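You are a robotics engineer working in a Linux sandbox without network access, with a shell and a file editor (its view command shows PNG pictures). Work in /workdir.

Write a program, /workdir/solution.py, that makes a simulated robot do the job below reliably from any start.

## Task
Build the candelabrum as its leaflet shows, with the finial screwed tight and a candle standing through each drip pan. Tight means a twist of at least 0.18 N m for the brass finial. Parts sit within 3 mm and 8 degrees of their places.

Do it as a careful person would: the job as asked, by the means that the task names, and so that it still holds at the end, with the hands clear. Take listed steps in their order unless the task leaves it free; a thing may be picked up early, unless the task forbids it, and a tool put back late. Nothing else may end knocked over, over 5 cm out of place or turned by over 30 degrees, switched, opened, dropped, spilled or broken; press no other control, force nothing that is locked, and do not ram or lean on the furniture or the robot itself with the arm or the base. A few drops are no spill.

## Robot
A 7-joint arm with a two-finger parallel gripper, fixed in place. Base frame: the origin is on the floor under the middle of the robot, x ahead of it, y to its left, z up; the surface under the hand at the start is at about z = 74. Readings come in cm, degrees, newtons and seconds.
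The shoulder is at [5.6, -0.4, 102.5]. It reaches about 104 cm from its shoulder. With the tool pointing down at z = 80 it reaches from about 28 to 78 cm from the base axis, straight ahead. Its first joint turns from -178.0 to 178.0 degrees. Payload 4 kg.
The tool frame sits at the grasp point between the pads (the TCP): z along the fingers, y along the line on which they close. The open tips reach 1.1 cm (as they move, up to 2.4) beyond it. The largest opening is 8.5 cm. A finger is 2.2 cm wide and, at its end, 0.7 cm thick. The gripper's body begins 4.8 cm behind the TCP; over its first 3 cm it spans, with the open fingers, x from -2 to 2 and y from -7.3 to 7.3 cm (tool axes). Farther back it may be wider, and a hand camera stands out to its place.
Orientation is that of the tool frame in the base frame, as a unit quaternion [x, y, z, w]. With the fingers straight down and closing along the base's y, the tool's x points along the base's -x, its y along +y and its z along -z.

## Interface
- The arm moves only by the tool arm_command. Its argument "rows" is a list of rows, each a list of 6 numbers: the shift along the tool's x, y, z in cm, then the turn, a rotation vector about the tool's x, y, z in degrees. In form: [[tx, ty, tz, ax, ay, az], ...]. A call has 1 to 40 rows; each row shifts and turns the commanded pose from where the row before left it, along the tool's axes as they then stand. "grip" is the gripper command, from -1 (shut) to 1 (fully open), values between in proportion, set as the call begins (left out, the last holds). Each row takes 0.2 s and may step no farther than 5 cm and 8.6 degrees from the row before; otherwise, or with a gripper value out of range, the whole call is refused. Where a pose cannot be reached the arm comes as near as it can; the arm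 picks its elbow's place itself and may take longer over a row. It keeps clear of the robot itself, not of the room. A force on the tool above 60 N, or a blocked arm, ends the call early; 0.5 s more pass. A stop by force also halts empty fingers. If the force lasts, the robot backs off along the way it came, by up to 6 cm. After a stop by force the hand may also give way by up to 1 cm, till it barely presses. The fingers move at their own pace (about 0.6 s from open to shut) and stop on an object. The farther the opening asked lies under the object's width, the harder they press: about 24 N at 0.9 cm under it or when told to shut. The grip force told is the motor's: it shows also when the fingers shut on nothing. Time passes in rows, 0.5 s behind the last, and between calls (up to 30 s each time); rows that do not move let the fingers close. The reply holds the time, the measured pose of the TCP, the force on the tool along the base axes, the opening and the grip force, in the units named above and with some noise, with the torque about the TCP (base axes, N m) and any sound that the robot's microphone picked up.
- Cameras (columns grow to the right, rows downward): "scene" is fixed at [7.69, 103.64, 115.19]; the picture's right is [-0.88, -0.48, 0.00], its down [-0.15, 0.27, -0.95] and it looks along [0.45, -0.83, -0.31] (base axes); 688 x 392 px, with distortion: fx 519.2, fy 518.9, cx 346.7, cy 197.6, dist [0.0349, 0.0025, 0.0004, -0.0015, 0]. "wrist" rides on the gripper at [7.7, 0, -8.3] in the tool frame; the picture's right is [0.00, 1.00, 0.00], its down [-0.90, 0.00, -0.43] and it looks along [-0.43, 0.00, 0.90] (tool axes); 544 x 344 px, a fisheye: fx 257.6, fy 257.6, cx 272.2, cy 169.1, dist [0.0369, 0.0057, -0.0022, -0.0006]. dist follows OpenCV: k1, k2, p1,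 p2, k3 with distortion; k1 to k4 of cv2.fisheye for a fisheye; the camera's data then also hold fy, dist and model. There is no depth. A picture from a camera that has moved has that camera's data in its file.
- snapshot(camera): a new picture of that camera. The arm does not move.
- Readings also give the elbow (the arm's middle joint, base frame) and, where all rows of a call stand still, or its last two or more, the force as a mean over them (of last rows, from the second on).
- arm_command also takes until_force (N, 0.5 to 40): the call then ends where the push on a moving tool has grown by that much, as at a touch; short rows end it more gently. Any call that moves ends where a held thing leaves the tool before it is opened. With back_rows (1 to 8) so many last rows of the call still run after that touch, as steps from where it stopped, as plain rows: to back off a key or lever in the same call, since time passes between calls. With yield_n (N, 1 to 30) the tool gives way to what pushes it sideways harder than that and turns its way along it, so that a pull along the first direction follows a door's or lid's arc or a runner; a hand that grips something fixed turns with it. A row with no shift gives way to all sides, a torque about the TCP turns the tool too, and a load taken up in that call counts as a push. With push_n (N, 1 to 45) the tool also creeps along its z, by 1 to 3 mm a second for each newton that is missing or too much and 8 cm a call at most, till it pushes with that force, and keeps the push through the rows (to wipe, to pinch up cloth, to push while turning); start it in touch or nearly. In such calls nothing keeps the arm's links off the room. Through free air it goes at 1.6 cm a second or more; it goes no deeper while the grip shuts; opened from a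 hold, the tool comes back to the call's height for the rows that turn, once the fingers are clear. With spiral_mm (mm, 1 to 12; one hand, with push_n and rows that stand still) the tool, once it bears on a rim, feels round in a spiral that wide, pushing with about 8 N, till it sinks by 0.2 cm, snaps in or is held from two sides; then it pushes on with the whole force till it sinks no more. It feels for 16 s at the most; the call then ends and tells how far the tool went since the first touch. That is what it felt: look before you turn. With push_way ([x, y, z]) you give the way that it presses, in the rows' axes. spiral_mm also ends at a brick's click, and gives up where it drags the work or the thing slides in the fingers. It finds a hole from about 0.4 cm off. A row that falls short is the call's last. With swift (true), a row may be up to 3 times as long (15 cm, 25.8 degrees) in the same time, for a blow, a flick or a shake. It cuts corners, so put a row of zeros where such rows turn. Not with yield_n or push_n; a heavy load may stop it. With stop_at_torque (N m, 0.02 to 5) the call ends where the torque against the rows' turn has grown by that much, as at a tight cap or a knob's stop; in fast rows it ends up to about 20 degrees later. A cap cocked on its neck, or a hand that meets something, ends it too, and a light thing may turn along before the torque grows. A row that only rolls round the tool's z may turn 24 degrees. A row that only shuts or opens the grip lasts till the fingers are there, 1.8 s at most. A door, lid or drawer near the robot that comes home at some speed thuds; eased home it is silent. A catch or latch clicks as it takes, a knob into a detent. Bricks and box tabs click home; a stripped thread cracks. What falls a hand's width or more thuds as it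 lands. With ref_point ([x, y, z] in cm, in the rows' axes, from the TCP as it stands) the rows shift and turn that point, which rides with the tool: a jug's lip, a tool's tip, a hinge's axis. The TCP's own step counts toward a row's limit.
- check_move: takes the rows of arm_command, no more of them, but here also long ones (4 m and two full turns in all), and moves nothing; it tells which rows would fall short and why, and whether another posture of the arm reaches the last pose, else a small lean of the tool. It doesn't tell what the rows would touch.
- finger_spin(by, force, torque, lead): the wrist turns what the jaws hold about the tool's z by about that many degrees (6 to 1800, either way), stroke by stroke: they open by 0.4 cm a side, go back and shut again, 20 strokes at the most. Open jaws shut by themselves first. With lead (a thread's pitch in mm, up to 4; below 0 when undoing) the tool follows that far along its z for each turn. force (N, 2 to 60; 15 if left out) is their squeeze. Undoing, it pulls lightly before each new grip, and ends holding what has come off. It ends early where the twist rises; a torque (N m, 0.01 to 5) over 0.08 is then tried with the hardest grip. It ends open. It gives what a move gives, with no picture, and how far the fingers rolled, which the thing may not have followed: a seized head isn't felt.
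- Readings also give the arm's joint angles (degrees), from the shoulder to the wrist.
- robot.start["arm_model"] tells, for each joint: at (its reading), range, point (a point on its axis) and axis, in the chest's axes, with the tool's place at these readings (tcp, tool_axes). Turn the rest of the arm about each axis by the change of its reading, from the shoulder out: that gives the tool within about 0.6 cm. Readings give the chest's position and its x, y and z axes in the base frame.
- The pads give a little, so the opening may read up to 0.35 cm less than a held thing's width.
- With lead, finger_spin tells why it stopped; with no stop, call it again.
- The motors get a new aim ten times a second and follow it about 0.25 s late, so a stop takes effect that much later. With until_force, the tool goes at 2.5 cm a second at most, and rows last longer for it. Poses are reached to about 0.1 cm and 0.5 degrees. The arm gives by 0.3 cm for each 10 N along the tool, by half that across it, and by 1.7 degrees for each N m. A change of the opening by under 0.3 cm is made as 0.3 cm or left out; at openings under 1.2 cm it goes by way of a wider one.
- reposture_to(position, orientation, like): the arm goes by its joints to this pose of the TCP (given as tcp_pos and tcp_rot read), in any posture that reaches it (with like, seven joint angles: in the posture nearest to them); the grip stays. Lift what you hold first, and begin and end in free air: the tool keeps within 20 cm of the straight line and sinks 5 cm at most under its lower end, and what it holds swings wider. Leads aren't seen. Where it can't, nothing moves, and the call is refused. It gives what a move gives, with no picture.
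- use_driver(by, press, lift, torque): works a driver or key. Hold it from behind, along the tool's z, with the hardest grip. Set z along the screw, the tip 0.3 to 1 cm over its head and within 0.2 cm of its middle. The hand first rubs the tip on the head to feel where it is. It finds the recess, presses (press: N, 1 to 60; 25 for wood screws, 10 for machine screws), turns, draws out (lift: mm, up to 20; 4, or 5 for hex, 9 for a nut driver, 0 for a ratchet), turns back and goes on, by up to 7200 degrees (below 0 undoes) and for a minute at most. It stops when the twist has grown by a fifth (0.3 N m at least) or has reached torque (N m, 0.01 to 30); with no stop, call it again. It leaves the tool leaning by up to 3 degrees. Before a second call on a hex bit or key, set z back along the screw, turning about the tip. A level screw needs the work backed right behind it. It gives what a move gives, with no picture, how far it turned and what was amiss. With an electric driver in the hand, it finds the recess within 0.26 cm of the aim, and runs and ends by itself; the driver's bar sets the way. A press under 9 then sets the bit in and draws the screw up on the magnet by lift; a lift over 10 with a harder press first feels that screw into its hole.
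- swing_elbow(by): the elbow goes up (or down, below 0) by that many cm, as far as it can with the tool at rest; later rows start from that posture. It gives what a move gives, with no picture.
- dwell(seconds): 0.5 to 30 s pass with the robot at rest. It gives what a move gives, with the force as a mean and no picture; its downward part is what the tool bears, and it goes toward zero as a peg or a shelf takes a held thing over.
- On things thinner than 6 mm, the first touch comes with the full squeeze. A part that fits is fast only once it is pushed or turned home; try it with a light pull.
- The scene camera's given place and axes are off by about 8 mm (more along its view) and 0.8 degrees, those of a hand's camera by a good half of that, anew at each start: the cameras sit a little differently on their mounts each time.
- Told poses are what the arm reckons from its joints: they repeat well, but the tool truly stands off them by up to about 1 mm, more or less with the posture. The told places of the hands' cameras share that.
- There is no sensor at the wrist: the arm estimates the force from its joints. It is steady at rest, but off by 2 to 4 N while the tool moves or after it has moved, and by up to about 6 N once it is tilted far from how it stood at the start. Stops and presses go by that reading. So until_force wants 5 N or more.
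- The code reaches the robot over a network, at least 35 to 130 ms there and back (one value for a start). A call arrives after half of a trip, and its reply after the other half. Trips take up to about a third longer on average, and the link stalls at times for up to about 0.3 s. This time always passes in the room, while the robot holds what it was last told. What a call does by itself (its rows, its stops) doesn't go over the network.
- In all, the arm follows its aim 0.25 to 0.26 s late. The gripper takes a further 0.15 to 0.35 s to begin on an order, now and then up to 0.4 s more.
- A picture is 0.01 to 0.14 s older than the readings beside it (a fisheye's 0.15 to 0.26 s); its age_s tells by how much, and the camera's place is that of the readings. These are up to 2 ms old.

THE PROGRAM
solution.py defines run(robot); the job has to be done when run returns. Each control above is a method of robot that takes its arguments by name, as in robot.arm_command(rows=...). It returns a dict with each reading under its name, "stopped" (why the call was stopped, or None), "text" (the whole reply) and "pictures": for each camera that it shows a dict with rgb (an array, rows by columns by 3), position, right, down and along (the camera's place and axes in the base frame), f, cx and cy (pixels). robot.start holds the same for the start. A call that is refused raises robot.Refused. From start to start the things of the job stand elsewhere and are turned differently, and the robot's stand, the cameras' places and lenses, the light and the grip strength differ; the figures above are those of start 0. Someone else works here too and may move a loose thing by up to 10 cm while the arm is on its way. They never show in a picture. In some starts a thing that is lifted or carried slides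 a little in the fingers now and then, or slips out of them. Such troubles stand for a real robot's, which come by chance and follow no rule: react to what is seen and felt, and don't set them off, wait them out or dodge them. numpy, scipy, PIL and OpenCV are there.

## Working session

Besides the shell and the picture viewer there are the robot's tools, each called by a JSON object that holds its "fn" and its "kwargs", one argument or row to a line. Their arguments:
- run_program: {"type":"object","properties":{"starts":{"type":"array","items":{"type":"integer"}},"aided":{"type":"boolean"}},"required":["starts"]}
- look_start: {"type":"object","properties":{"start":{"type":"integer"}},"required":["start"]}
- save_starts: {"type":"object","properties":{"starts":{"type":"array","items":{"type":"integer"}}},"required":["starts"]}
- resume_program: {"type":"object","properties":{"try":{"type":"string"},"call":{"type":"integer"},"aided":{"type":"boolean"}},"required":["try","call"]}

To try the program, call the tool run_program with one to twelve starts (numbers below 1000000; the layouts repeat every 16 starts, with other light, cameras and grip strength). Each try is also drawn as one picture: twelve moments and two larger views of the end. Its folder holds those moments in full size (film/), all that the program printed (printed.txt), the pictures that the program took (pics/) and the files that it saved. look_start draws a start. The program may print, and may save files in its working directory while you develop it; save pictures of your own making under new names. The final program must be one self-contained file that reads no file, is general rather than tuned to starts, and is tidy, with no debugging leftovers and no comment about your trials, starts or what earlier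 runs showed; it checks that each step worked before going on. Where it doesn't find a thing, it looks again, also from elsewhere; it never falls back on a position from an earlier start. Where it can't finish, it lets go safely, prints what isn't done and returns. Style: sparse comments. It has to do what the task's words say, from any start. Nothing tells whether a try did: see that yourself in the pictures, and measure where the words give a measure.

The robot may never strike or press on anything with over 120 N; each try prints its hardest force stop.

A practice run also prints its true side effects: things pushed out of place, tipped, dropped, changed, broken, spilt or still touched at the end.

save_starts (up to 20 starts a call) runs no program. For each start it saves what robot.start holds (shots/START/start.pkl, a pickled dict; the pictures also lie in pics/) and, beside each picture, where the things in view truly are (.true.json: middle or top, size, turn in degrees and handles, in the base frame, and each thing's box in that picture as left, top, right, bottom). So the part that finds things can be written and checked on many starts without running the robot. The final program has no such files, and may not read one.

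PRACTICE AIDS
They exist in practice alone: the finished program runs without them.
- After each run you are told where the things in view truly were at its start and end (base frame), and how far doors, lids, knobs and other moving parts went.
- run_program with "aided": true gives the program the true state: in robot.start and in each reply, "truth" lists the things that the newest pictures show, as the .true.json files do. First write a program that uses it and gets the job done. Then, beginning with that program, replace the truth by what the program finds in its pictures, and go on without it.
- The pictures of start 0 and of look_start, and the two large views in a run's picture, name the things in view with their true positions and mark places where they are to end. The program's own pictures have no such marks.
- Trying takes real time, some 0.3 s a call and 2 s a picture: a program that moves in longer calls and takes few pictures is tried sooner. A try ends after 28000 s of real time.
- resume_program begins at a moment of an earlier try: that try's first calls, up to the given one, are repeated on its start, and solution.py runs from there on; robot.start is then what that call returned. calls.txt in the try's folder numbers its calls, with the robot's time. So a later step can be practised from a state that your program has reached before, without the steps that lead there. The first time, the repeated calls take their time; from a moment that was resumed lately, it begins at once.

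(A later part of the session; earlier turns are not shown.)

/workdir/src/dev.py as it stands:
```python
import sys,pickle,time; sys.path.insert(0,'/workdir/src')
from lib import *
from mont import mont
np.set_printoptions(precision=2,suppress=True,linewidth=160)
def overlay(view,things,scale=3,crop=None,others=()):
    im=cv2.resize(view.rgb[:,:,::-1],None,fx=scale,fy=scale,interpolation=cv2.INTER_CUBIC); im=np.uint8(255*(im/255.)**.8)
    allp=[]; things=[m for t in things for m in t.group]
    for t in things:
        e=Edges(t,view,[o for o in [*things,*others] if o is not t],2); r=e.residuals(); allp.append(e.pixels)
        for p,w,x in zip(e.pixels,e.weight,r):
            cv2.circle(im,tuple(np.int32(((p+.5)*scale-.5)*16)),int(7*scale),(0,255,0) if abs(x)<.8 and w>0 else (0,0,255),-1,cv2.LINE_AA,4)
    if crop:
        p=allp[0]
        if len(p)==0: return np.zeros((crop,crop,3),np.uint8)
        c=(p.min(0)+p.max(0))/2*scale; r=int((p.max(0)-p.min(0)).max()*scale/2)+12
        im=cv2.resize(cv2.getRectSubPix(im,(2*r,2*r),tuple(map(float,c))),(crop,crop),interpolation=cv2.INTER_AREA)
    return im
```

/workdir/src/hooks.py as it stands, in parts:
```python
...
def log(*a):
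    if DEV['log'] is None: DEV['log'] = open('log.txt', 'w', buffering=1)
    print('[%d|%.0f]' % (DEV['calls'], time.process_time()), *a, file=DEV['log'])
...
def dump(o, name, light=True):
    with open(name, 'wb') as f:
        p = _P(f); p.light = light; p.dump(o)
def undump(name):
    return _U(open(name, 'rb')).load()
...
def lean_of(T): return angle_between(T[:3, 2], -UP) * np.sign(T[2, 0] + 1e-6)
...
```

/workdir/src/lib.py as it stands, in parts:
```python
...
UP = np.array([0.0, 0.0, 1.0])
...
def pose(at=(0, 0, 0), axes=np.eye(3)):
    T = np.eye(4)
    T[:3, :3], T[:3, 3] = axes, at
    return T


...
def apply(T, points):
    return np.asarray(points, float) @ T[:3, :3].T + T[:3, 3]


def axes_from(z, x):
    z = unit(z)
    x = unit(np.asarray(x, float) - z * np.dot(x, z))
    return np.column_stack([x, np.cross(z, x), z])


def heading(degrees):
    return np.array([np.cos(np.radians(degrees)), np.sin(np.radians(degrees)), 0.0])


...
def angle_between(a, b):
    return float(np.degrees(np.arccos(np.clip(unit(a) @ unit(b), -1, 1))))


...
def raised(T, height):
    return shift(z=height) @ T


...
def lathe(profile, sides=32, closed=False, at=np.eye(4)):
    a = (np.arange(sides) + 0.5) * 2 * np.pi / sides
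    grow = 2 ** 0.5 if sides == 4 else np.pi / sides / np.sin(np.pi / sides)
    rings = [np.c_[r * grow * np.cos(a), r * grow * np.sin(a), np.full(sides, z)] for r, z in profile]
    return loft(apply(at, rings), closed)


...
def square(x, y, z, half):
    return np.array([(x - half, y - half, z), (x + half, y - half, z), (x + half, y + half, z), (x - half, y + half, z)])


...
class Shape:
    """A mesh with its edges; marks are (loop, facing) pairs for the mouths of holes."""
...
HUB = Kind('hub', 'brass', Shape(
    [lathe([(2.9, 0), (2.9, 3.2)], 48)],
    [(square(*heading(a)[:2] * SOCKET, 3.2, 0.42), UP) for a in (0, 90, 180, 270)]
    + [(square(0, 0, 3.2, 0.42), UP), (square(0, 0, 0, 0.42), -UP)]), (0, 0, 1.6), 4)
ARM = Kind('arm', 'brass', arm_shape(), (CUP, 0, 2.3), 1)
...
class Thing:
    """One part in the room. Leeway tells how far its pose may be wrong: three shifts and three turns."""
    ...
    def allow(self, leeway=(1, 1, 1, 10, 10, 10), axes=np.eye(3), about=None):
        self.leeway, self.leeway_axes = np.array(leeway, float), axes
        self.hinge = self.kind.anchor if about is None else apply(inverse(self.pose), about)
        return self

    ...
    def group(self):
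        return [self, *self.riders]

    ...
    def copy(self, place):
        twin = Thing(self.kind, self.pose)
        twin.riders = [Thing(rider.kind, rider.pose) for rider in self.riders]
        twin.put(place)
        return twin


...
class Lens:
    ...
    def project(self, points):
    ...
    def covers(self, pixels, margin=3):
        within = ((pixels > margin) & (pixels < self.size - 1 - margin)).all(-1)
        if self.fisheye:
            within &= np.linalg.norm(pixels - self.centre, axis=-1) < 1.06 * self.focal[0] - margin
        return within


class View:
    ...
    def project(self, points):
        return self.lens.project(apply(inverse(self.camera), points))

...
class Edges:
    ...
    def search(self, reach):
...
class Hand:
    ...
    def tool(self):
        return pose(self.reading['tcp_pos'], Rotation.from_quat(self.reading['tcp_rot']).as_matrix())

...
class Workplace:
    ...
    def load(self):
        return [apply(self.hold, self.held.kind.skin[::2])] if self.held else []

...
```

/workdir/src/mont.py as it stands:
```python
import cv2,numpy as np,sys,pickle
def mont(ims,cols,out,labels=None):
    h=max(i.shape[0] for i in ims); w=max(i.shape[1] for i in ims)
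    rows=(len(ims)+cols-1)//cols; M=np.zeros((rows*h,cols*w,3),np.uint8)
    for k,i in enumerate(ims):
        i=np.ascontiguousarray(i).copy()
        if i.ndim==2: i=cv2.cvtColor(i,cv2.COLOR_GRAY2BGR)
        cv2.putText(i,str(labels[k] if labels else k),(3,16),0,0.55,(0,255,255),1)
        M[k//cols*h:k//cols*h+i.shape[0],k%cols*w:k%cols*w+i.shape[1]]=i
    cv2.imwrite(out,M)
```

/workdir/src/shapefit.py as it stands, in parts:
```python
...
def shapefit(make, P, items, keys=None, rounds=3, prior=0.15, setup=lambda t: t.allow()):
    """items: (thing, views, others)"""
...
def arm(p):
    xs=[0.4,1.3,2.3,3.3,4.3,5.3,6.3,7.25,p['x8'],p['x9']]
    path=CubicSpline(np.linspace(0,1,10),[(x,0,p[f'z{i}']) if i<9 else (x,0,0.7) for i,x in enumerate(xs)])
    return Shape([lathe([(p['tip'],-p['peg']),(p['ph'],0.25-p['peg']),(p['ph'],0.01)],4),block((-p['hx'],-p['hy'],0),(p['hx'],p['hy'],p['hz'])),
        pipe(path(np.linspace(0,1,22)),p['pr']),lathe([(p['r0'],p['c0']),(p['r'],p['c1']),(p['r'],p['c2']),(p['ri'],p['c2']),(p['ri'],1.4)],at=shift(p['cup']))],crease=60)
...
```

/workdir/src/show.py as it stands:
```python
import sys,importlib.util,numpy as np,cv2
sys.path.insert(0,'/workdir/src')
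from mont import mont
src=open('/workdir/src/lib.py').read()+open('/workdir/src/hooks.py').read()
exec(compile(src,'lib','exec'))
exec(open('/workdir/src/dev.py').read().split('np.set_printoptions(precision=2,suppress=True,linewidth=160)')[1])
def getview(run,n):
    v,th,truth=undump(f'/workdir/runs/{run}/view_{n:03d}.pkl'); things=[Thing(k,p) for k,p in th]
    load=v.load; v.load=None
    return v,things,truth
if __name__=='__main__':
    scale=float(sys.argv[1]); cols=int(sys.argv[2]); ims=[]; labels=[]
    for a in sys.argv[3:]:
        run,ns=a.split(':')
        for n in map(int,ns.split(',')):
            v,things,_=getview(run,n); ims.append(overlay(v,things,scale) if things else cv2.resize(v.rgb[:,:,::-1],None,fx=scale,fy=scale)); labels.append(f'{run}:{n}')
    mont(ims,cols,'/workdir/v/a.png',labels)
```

View /workdir/v/a.png

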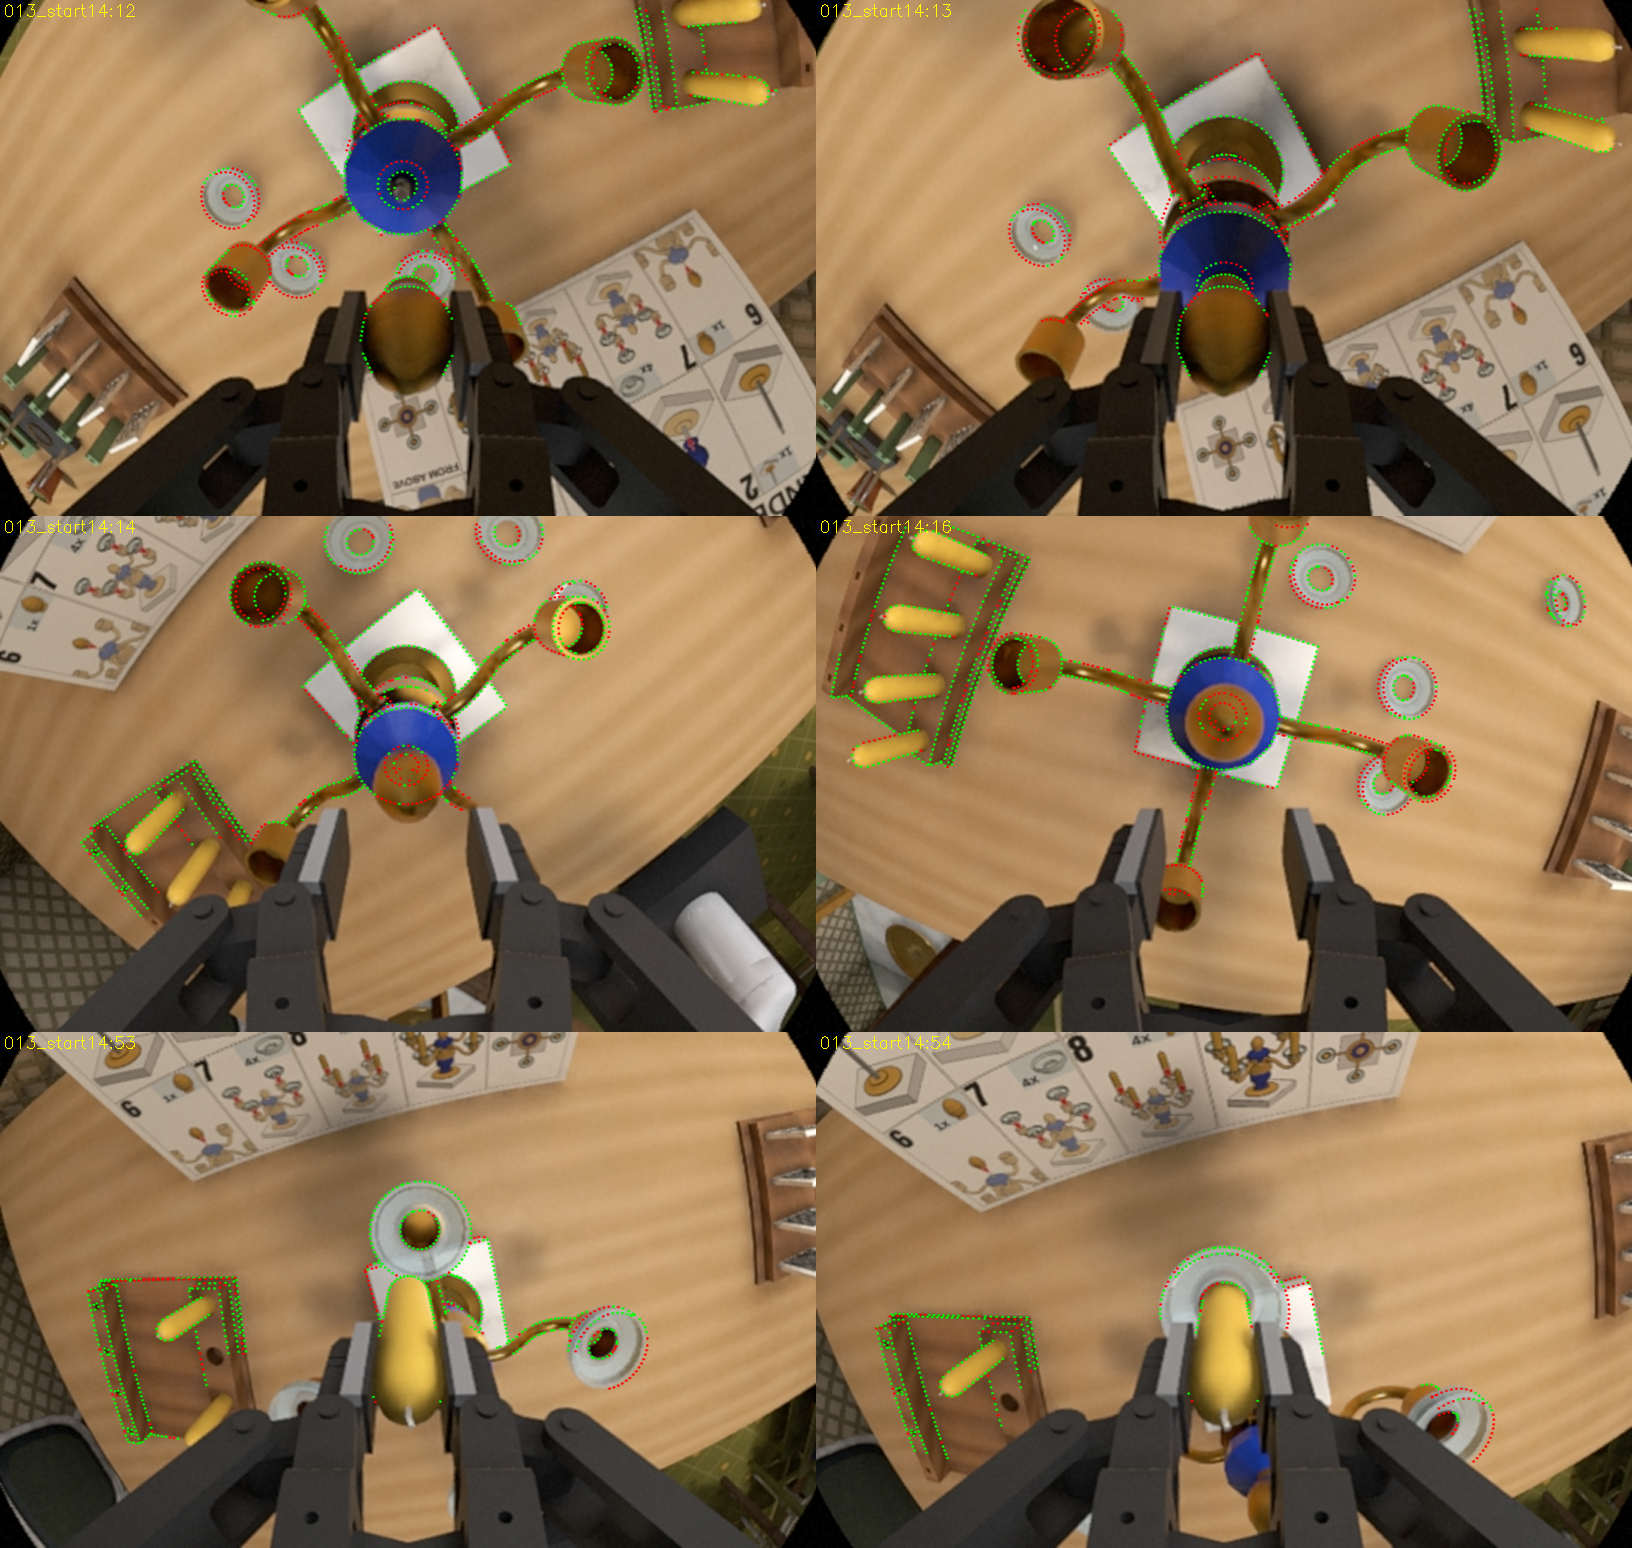

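```bash
cd /workdir/src; cat > held.py <<'E'
from show import *
import glob,re
def episodes(run):
    """(job at PUT after pick, [view numbers while held])"""
    out=[]; cur=None; last=None; picked=False
    for l in open(f'/workdir/runs/{run}/log.txt'):
        if 'PICKED' in l: picked=True
        m=re.search(r'CHECKPOINT (\d+)',l)
        if m and picked:
            job,_=undump(f'/workdir/runs/{run}/state_{m.group(1)}.pkl'); cur=(job,[]); out.append(cur); picked=False
        m=re.search(r'look (\d+)',l)
        if m: last=int(m.group(1))
        if ' held q' in l and cur and last not in cur[1]: cur[1].append(last)
    return out
TOP={'candle':0.2}
def err(kind,place,truth):
    c=apply(place,kind.shape.middle+[0,0,TOP.get(kind.name,0)])
    ts=[t for t in truth if kind.name.split()[-1] in t['name'] and (kind is ARM)==('candle arm' in t['name'])]
    if not ts: return None,None
    t=min(ts,key=lambda t:np.linalg.norm(np.array(t['centre'])-c))
    return c-t['centre'],t
if __name__=='__main__':
    for run in sys.argv[1:]:
        for job,ns in episodes(run):
            for n in ns[:3]:
                v,things,truth=getview(run,n); k=job.held.kind
                e0,t=err(k,v.tool@job.hold,truth); e1,_=err(k,things[-1].pose,truth)
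                if t is None: continue
                ax=axes_from(UP,np.cross(v.tool[:3,1],UP))
                print(run,n,k.name,'lean %.0f'%lean_of(v.tool),'pick',e0@ax,'%.1f'%angle_between((v.tool@job.hold)[:3,2],UP),'fit',e1@ax,'%.1f'%things[-1].tilt,'true tilt',t['tilt'])
E
ls ../runs | tail -8; python held.py 012_start2 012_start14 013_start14
```

```text
009_start8
009_start9
010_start4
011_start14
011_start2
012_start14
012_start2
013_start14
012_start2 16 stem lean 50 pick [ 0.   -0.03 -0.15] 0.1 fit [-0.02  0.   -0.14] 0.6 true tilt 0
012_start2 17 stem lean 50 pick [ 0.01  0.01 -0.09] 0.5 fit [-0.01  0.03 -0.09] 0.4 true tilt 1
012_start2 21 hub lean 30 pick [ 0.09 -0.03 -0.12] 0.2 fit [ 0.07  0.02 -0.12] 0.5 true tilt 0
012_start2 22 hub lean 30 pick [ 0.15  0.   -0.06] 0.7 fit [ 0.13  0.05 -0.07] 0.7 true tilt 1
012_start2 23 hub lean 30 pick [ 0.14 -0.09 -0.12] 0.4 fit [ 0.12 -0.05 -0.14] 0.2 true tilt 0
012_start2 29 arm lean 0 pick [ 0.02 -0.08 -0.03] 0.3 fit [ 0.03 -0.02  0.  ] 0.3 true tilt 1
012_start2 30 arm lean 1 pick [ 0.05 -0.04 -0.03] 0.5 fit [ 0.06  0.02 -0.01] 0.5 true tilt 0
012_start2 31 arm lean -1 pick [ 0.02 -0.09 -0.03] 0.6 fit [ 0.03 -0.04 -0.01] 0.5 true tilt 1
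012_start2 35 arm lean 0 pick [ 0.01 -0.07 -0.01] 0.1 fit [ 0.04 -0.04  0.06] 1.0 true tilt 1
012_start2 36 arm lean 2 pick [-0.09 -0.03 -0.06] 1.2 fit [-0.06  0.    0.03] 0.1 true tilt 1
012_start2 37 arm lean 2 pick [-0.03 -0.08 -0.05] 1.2 fit [-0.   -0.05  0.04] 0.4 true tilt 1
012_start2 44 arm lean 40 pick [ 0.05 -0.04 -0.29] 0.1 fit [ 0.05 -0.   -0.29] 2.9 true tilt 1
012_start2 45 arm lean 40 pick [ 0.04 -0.02 -0.31] 2.5 fit [ 0.06  0.04 -0.3 ] 2.3 true tilt 2
012_start2 46 arm lean 41 pick [ 0.07 -0.11 -0.25] 4.2 fit [ 0.07 -0.08 -0.32] 1.6 true tilt 4
012_start14 16 stem lean 50 pick [ 0.1  -0.03 -0.09] 0.0 fit [ 0.1  -0.01 -0.05] 0.3 true tilt 0
012_start14 17 stem lean 50 pick [ 0.09 -0.03 -0.09] 0.2 fit [ 0.07 -0.03 -0.07] 0.5 true tilt 0
012_start14 21 hub lean 30 pick [ 0.03 -0.04 -0.07] 0.3 fit [ 0.05 -0.03 -0.08] 0.7 true tilt 0
012_start14 22 hub lean 29 pick [ 0.06  0.06 -0.13] 0.6 fit [ 0.09  0.07 -0.13] 0.2 true tilt 1
012_start14 23 hub lean 30 pick [ 0.    0.04 -0.09] 0.4 fit [ 0.04  0.06 -0.11] 0.8 true tilt 0
012_start14 27 arm lean -0 pick [0.02 0.11 0.  ] 0.3 fit [0.03 0.11 0.05] 1.2 true tilt 1
012_start14 28 arm lean 1 pick [0.  0.1 0. ] 1.4 fit [0.02 0.1  0.05] 0.4 true tilt 0
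012_start14 29 arm lean 1 pick [ 0.02  0.08 -0.03] 0.9 fit [ 0.05  0.07 -0.01] 0.5 true tilt 1
012_start14 33 arm lean 10 pick [ 0.11  0.06 -0.13] 0.2 fit [0.09 0.05 0.01] 0.7 true tilt 1
012_start14 34 arm lean 10 pick [ 0.09  0.03 -0.12] 0.9 fit [0.06 0.03 0.04] 0.4 true tilt 1
012_start14 35 arm lean 11 pick [ 0.04 -0.01 -0.09] 1.2 fit [ 0.02 -0.01  0.04] 0.9 true tilt 1
012_start14 39 arm lean 10 pick [-0.04  0.03 -0.  ] 0.7 fit [-0.01  0.05  0.06] 0.5 true tilt 1
012_start14 40 arm lean 10 pick [-0.03  0.07  0.  ] 1.3 fit [0.01 0.1  0.07] 1.0 true tilt 1
012_start14 41 arm lean 10 pick [-0.07 -0.02 -0.08] 1.1 fit [-0.03  0.01 -0.01] 0.8 true tilt 1
012_start14 45 arm lean -71 pick [ 0.11  0.06 -0.02] 1.0 fit [-0.01  0.08 -0.02] 1.8 true tilt 1
012_start14 46 arm lean -70 pick [ 0.09 -0.02  0.01] 0.7 fit [-0.03  0.01  0.01] 1.6 true tilt 1
012_start14 47 arm lean -69 pick [ 0.17  0.   -0.12] 1.4 fit [-0.04  0.01 -0.04] 2.1 true tilt 1
012_start14 54 crown lean -0 pick [-0.02  0.06 -0.06] 0.3 fit [-0.07  0.08  0.06] 1.0 true tilt 0
012_start14 55 crown lean 1 pick [0.03 0.05 0.01] 1.0 fit [-0.07  0.07  0.17] 0.1 true tilt 1
012_start14 56 crown lean 1 pick [-0.05  0.04  0.03] 1.0 fit [-0.11  0.06  0.16] 0.1 true tilt 1
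013_start14 28 drip pan lean -1 pick [-0.06  0.04 -0.02] 1.0 fit [-0.08  0.06  0.03] 1.9 true tilt 1
013_start14 29 drip pan lean 1 pick [-0.02  0.02 -0.04] 1.2 fit [-0.03  0.04  0.02] 1.1 true tilt 1
013_start14 30 drip pan lean 2 pick [-0.08  0.02 -0.04] 2.3 fit [-0.1   0.04  0.1 ] 3.4 true tilt 2
013_start14 34 drip pan lean 29 pick [ 0.03  0.05 -0.09] 1.4 fit [0.02 0.08 0.04] 1.6 true tilt 2
013_start14 35 drip pan lean 28 pick [ 0.06  0.04 -0.08] 2.0 fit [0.05 0.07 0.07] 1.7 true tilt 2
013_start14 36 drip pan lean 28 pick [ 0.08  0.07 -0.08] 2.3 fit [0.09 0.1  0.05] 3.6 true tilt 2
013_start14 40 drip pan lean 1 pick [ 0.01  0.08 -0.1 ] 1.0 fit [ 0.03  0.1  -0.03] 1.1 true tilt 1
013_start14 41 drip pan lean 2 pick [ 0.01  0.09 -0.06] 1.9 fit [0.01 0.11 0.03] 0.9 true tilt 2
013_start14 42 drip pan lean 1 pick [ 0.01  0.06 -0.03] 1.4 fit [ 0.09  0.08 -0.  ] 3.2 true tilt 1
013_start14 46 drip pan lean 20 pick [-0.08  0.02 -0.04] 0.9 fit [-0.06  0.04  0.12] 3.0 true tilt 1
013_start14 47 drip pan lean 18 pick [-0.03  0.08 -0.03] 2.7 fit [-0.    0.11  0.12] 0.6 true tilt 3
013_start14 48 drip pan lean 17 pick [ 0.01  0.09 -0.03] 3.3 fit [0.03 0.11 0.12] 1.1 true tilt 3
013_start14 52 candle lean 10 pick [-0.09  0.03 -0.03] 0.9 fit [-0.1   0.06  0.21] 2.1 true tilt 2
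013_start14 53 candle lean 12 pick [-0.11  0.05 -0.06] 1.8 fit [-0.14  0.09  0.32] 0.7 true tilt 1
013_start14 54 candle lean 12 pick [-0.11  0.02 -0.09] 2.4 fit [-0.15  0.07  0.37] 1.2 true tilt 2
```

```bash
cd /workdir/src; sed -n 1,17p dev.py; cat mont.py; cat > /tmp/z.py <<'E'
import sys; sys.path.insert(0,'/workdir/src')
from held import *
ims=[];labels=[]
want=[a.split(':') for a in sys.argv[2:]]
for run,ns in want:
    ns=list(map(int,ns.split(',')))
    for job,vs in episodes(run):
        for n in vs:
            if n in ns:
                v,things,truth=getview(run,n); t=Thing(job.held.kind,v.tool@job.hold)
                ims.append(overlay(v,[t],float(sys.argv[1]),640)); labels.append(f'{run}:{n}')
mont(ims,3,'/workdir/v/a.png',labels)
E
python /tmp/z.py 4.5 012_start14:54,55 013_start14:6,12,35,53 && echo ok
```

```text
import sys,pickle,time; sys.path.insert(0,'/workdir/src')
from lib import *
from mont import mont
np.set_printoptions(precision=2,suppress=True,linewidth=160)
def overlay(view,things,scale=3,crop=None,others=()):
    im=cv2.resize(view.rgb[:,:,::-1],None,fx=scale,fy=scale,interpolation=cv2.INTER_CUBIC); im=np.uint8(255*(im/255.)**.8)
    allp=[]; things=[m for t in things for m in t.group]
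    for t in things:
        e=Edges(t,view,[o for o in [*things,*others] if o is not t],2); r=e.residuals(); allp.append(e.pixels)
        for p,w,x in zip(e.pixels,e.weight,r):
            cv2.circle(im,tuple(np.int32(((p+.5)*scale-.5)*16)),int(7*scale),(0,255,0) if abs(x)<.8 and w>0 else (0,0,255),-1,cv2.LINE_AA,4)
    if crop:
        p=allp[0]
        if len(p)==0: return np.zeros((crop,crop,3),np.uint8)
        c=(p.min(0)+p.max(0))/2*scale; r=int((p.max(0)-p.min(0)).max()*scale/2)+12
        im=cv2.resize(cv2.getRectSubPix(im,(2*r,2*r),tuple(map(float,c))),(crop,crop),interpolation=cv2.INTER_AREA)
    return im
import cv2,numpy as np,sys,pickle
def mont(ims,cols,out,labels=None):
    h=max(i.shape[0] for i in ims); w=max(i.shape[1] for i in ims)
    rows=(len(ims)+cols-1)//cols; M=np.zeros((rows*h,cols*w,3),np.uint8)
    for k,i in enumerate(ims):
        i=np.ascontiguousarray(i).copy()
        if i.ndim==2: i=cv2.cvtColor(i,cv2.COLOR_GRAY2BGR)
        cv2.putText(i,str(labels[k] if labels else k),(3,16),0,0.55,(0,255,255),1)
        M[k//cols*h:k//cols*h+i.shape[0],k%cols*w:k%cols*w+i.shape[1]]=i
    cv2.imwrite(out,M)
ok
```

View /workdir/v/a.png

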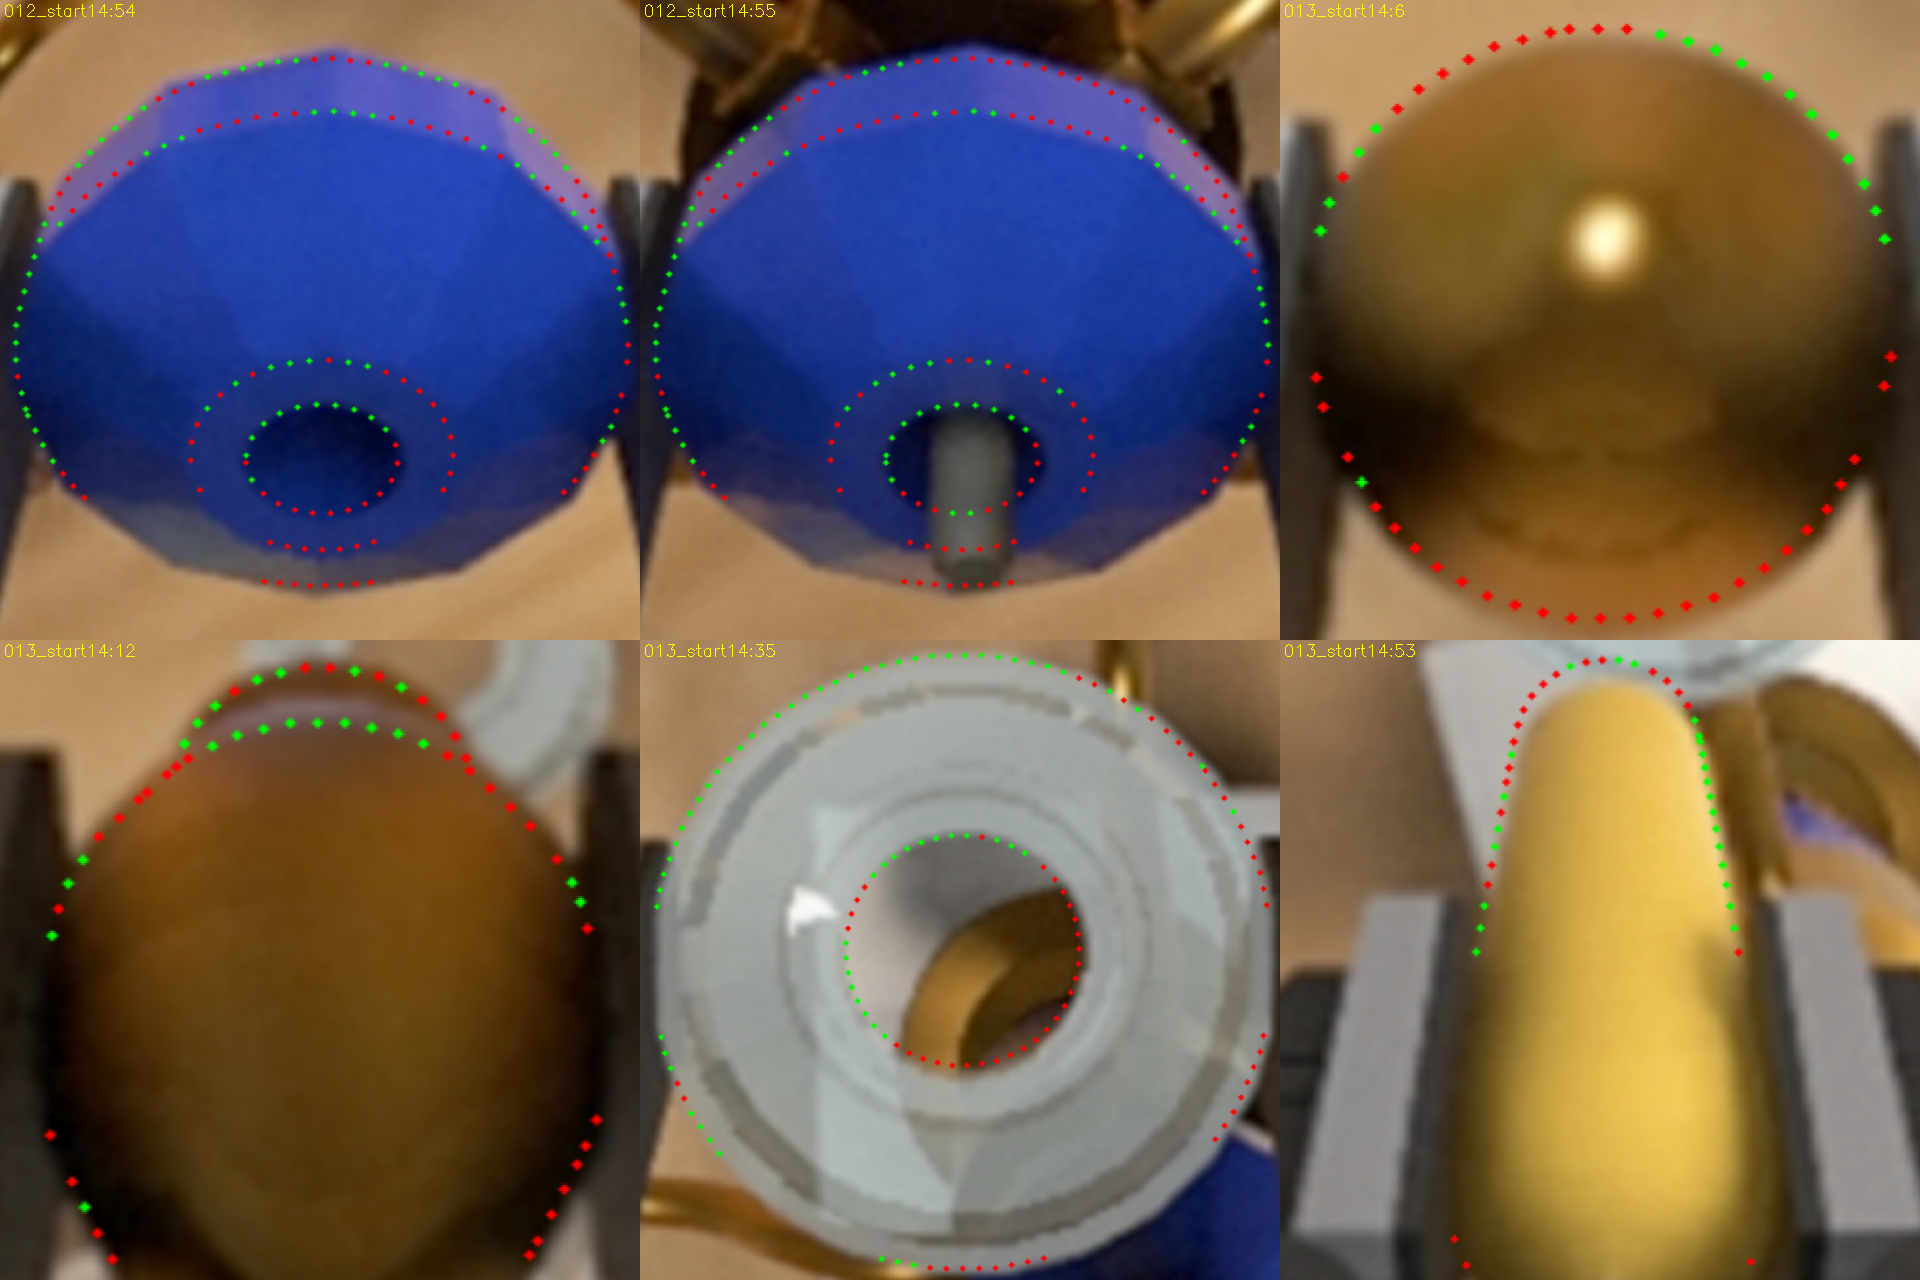

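```bash
cd /workdir/src; cat > sf2.py <<'E'
from held import *
exec(open('shapefit.py').read().split('def items_of')[0].split('\n',1)[1])
exec('def arm(p):'+open('shapefit.py').read().split('def arm(p):')[1].split("if __name__")[0])
def close_items(kind,runs,far,held_only=False):
    items=[]
    for run in runs:
        for f in sorted(glob.glob(f'/workdir/runs/{run}/view_*.pkl'))[13:]:
            v,things,truth=getview(run,int(f[-7:-4]))
            for t in things:
                if t.kind is kind and np.linalg.norm(v.eye-t.centre)<far and v.lens.covers(v.project(t.centre),25):
                    if held_only and t is not things[-1]: continue
                    e,tr=err(kind,t.pose,truth)
                    if e is None or np.linalg.norm(e)>.5: continue
                    t.pose=pose(-e*[0,0,1])@t.pose; t.z=t.pose.copy()
                    items.append((t,[v],[o for o in things if o is not t and np.linalg.norm(o.centre-t.centre)<20]))
    return items
def hub(p):
    return Shape([lathe([(p['r'], 0), (p['r'], p['h'])], 48)],[(square(*heading(a)[:2] * p['s'], p['h'], p['w']), UP) for a in (0, 90, 180, 270)]+[(square(0,0,p['h'],p['w0']),UP)])
def setup(t):
    t.pose=raised(t.pose,t.z[2,3]-t.pose[2,3]); t.allow([.1,.1,.02,.5,.5,2])
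if __name__=='__main__':
    it=close_items(HUB,['012_start2','012_start14'],19); print(len(it))
    shapefit(hub,dict(r=2.9,h=3.2,s=1.96,w=.42,w0=.42),it,setup=setup)
    it=close_items(ARM,['012_start2','012_start14'],19); print(len(it))
    P=pickle.load(open('/tmp/armP.pkl','rb')); print({k:round(float(v),2) for k,v in P.items()})
    shapefit(arm,P,it,setup=setup,rounds=4)
    pickle.dump(P,open('/tmp/armP2.pkl','wb'))
    it=[i for i in it if np.linalg.norm(i[1][0].eye-i[0].centre)<13.5]
    mont([overlay(vs[0],[t],5,620,o) for t,vs,o in it[::max(len(it)//6,1)][:6]],3,'/workdir/v/a.png')
E
time python sf2.py
```

```text
26
round 0 agree 0.747
round 1 agree 0.786
round 2 agree 0.795
{'r': (2.88, 0.003), 'h': (3.18, 0.008), 's': (1.94, 0.003), 'w': (0.42, 0.002), 'w0': (0.43, 0.003)}
68
{'tip': 0.26, 'peg': 2.31, 'ph': 0.4, 'hx': 0.55, 'hy': 0.56, 'hz': 1.41, 'pr': 0.44, 'r0': 0.73, 'c0': 0.57, 'r': 1.44, 'c1': 1.21, 'c2': 3.79, 'ri': 1.17, 'cup': 8.21, 'x8': 7.96, 'x9': 8.17, 'z0': 0.72, 'z1': 1.01, 'z2': 0.71, 'z3': -0.06, 'z4': -0.97, 'z5': -1.42, 'z6': -1.46, 'z7': -1.08, 'z8': -0.26}
round 0 agree 0.547
round 1 agree 0.575
round 2 agree 0.578
round 3 agree 0.578
{'tip': (0.26, 0.026), 'peg': (2.4, 0.019), 'ph': (0.4, 0.003), 'hx': (0.55, 0.004), 'hy': (0.54, 0.004), 'hz': (1.41, 0.011), 'pr': (0.43, 0.001), 'r0': (0.76, 0.039), 'c0': (0.54, 0.024), 'r': (1.44, 0.002), 'c1': (1.15, 0.009), 'c2': (3.8, 0.007), 'ri': (1.22, 0.002), 'cup': (8.19, 0.007), 'x8': (7.98, 0.026), 'x9': (8.12, 0.045), 'z0': (0.63, 0.026), 'z1': (1.0, 0.011), 'z2': (0.69, 0.01), 'z3': (-0.07, 0.01), 'z4': (-0.99, 0.011), 'z5': (-1.45, 0.011), 'z6': (-1.5, 0.011), 'z7': (-1.12, 0.014), 'z8': (-0.29, 0.045)}
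real	0m14.950s
user	0m13.811s
sys	0m1.010s
```

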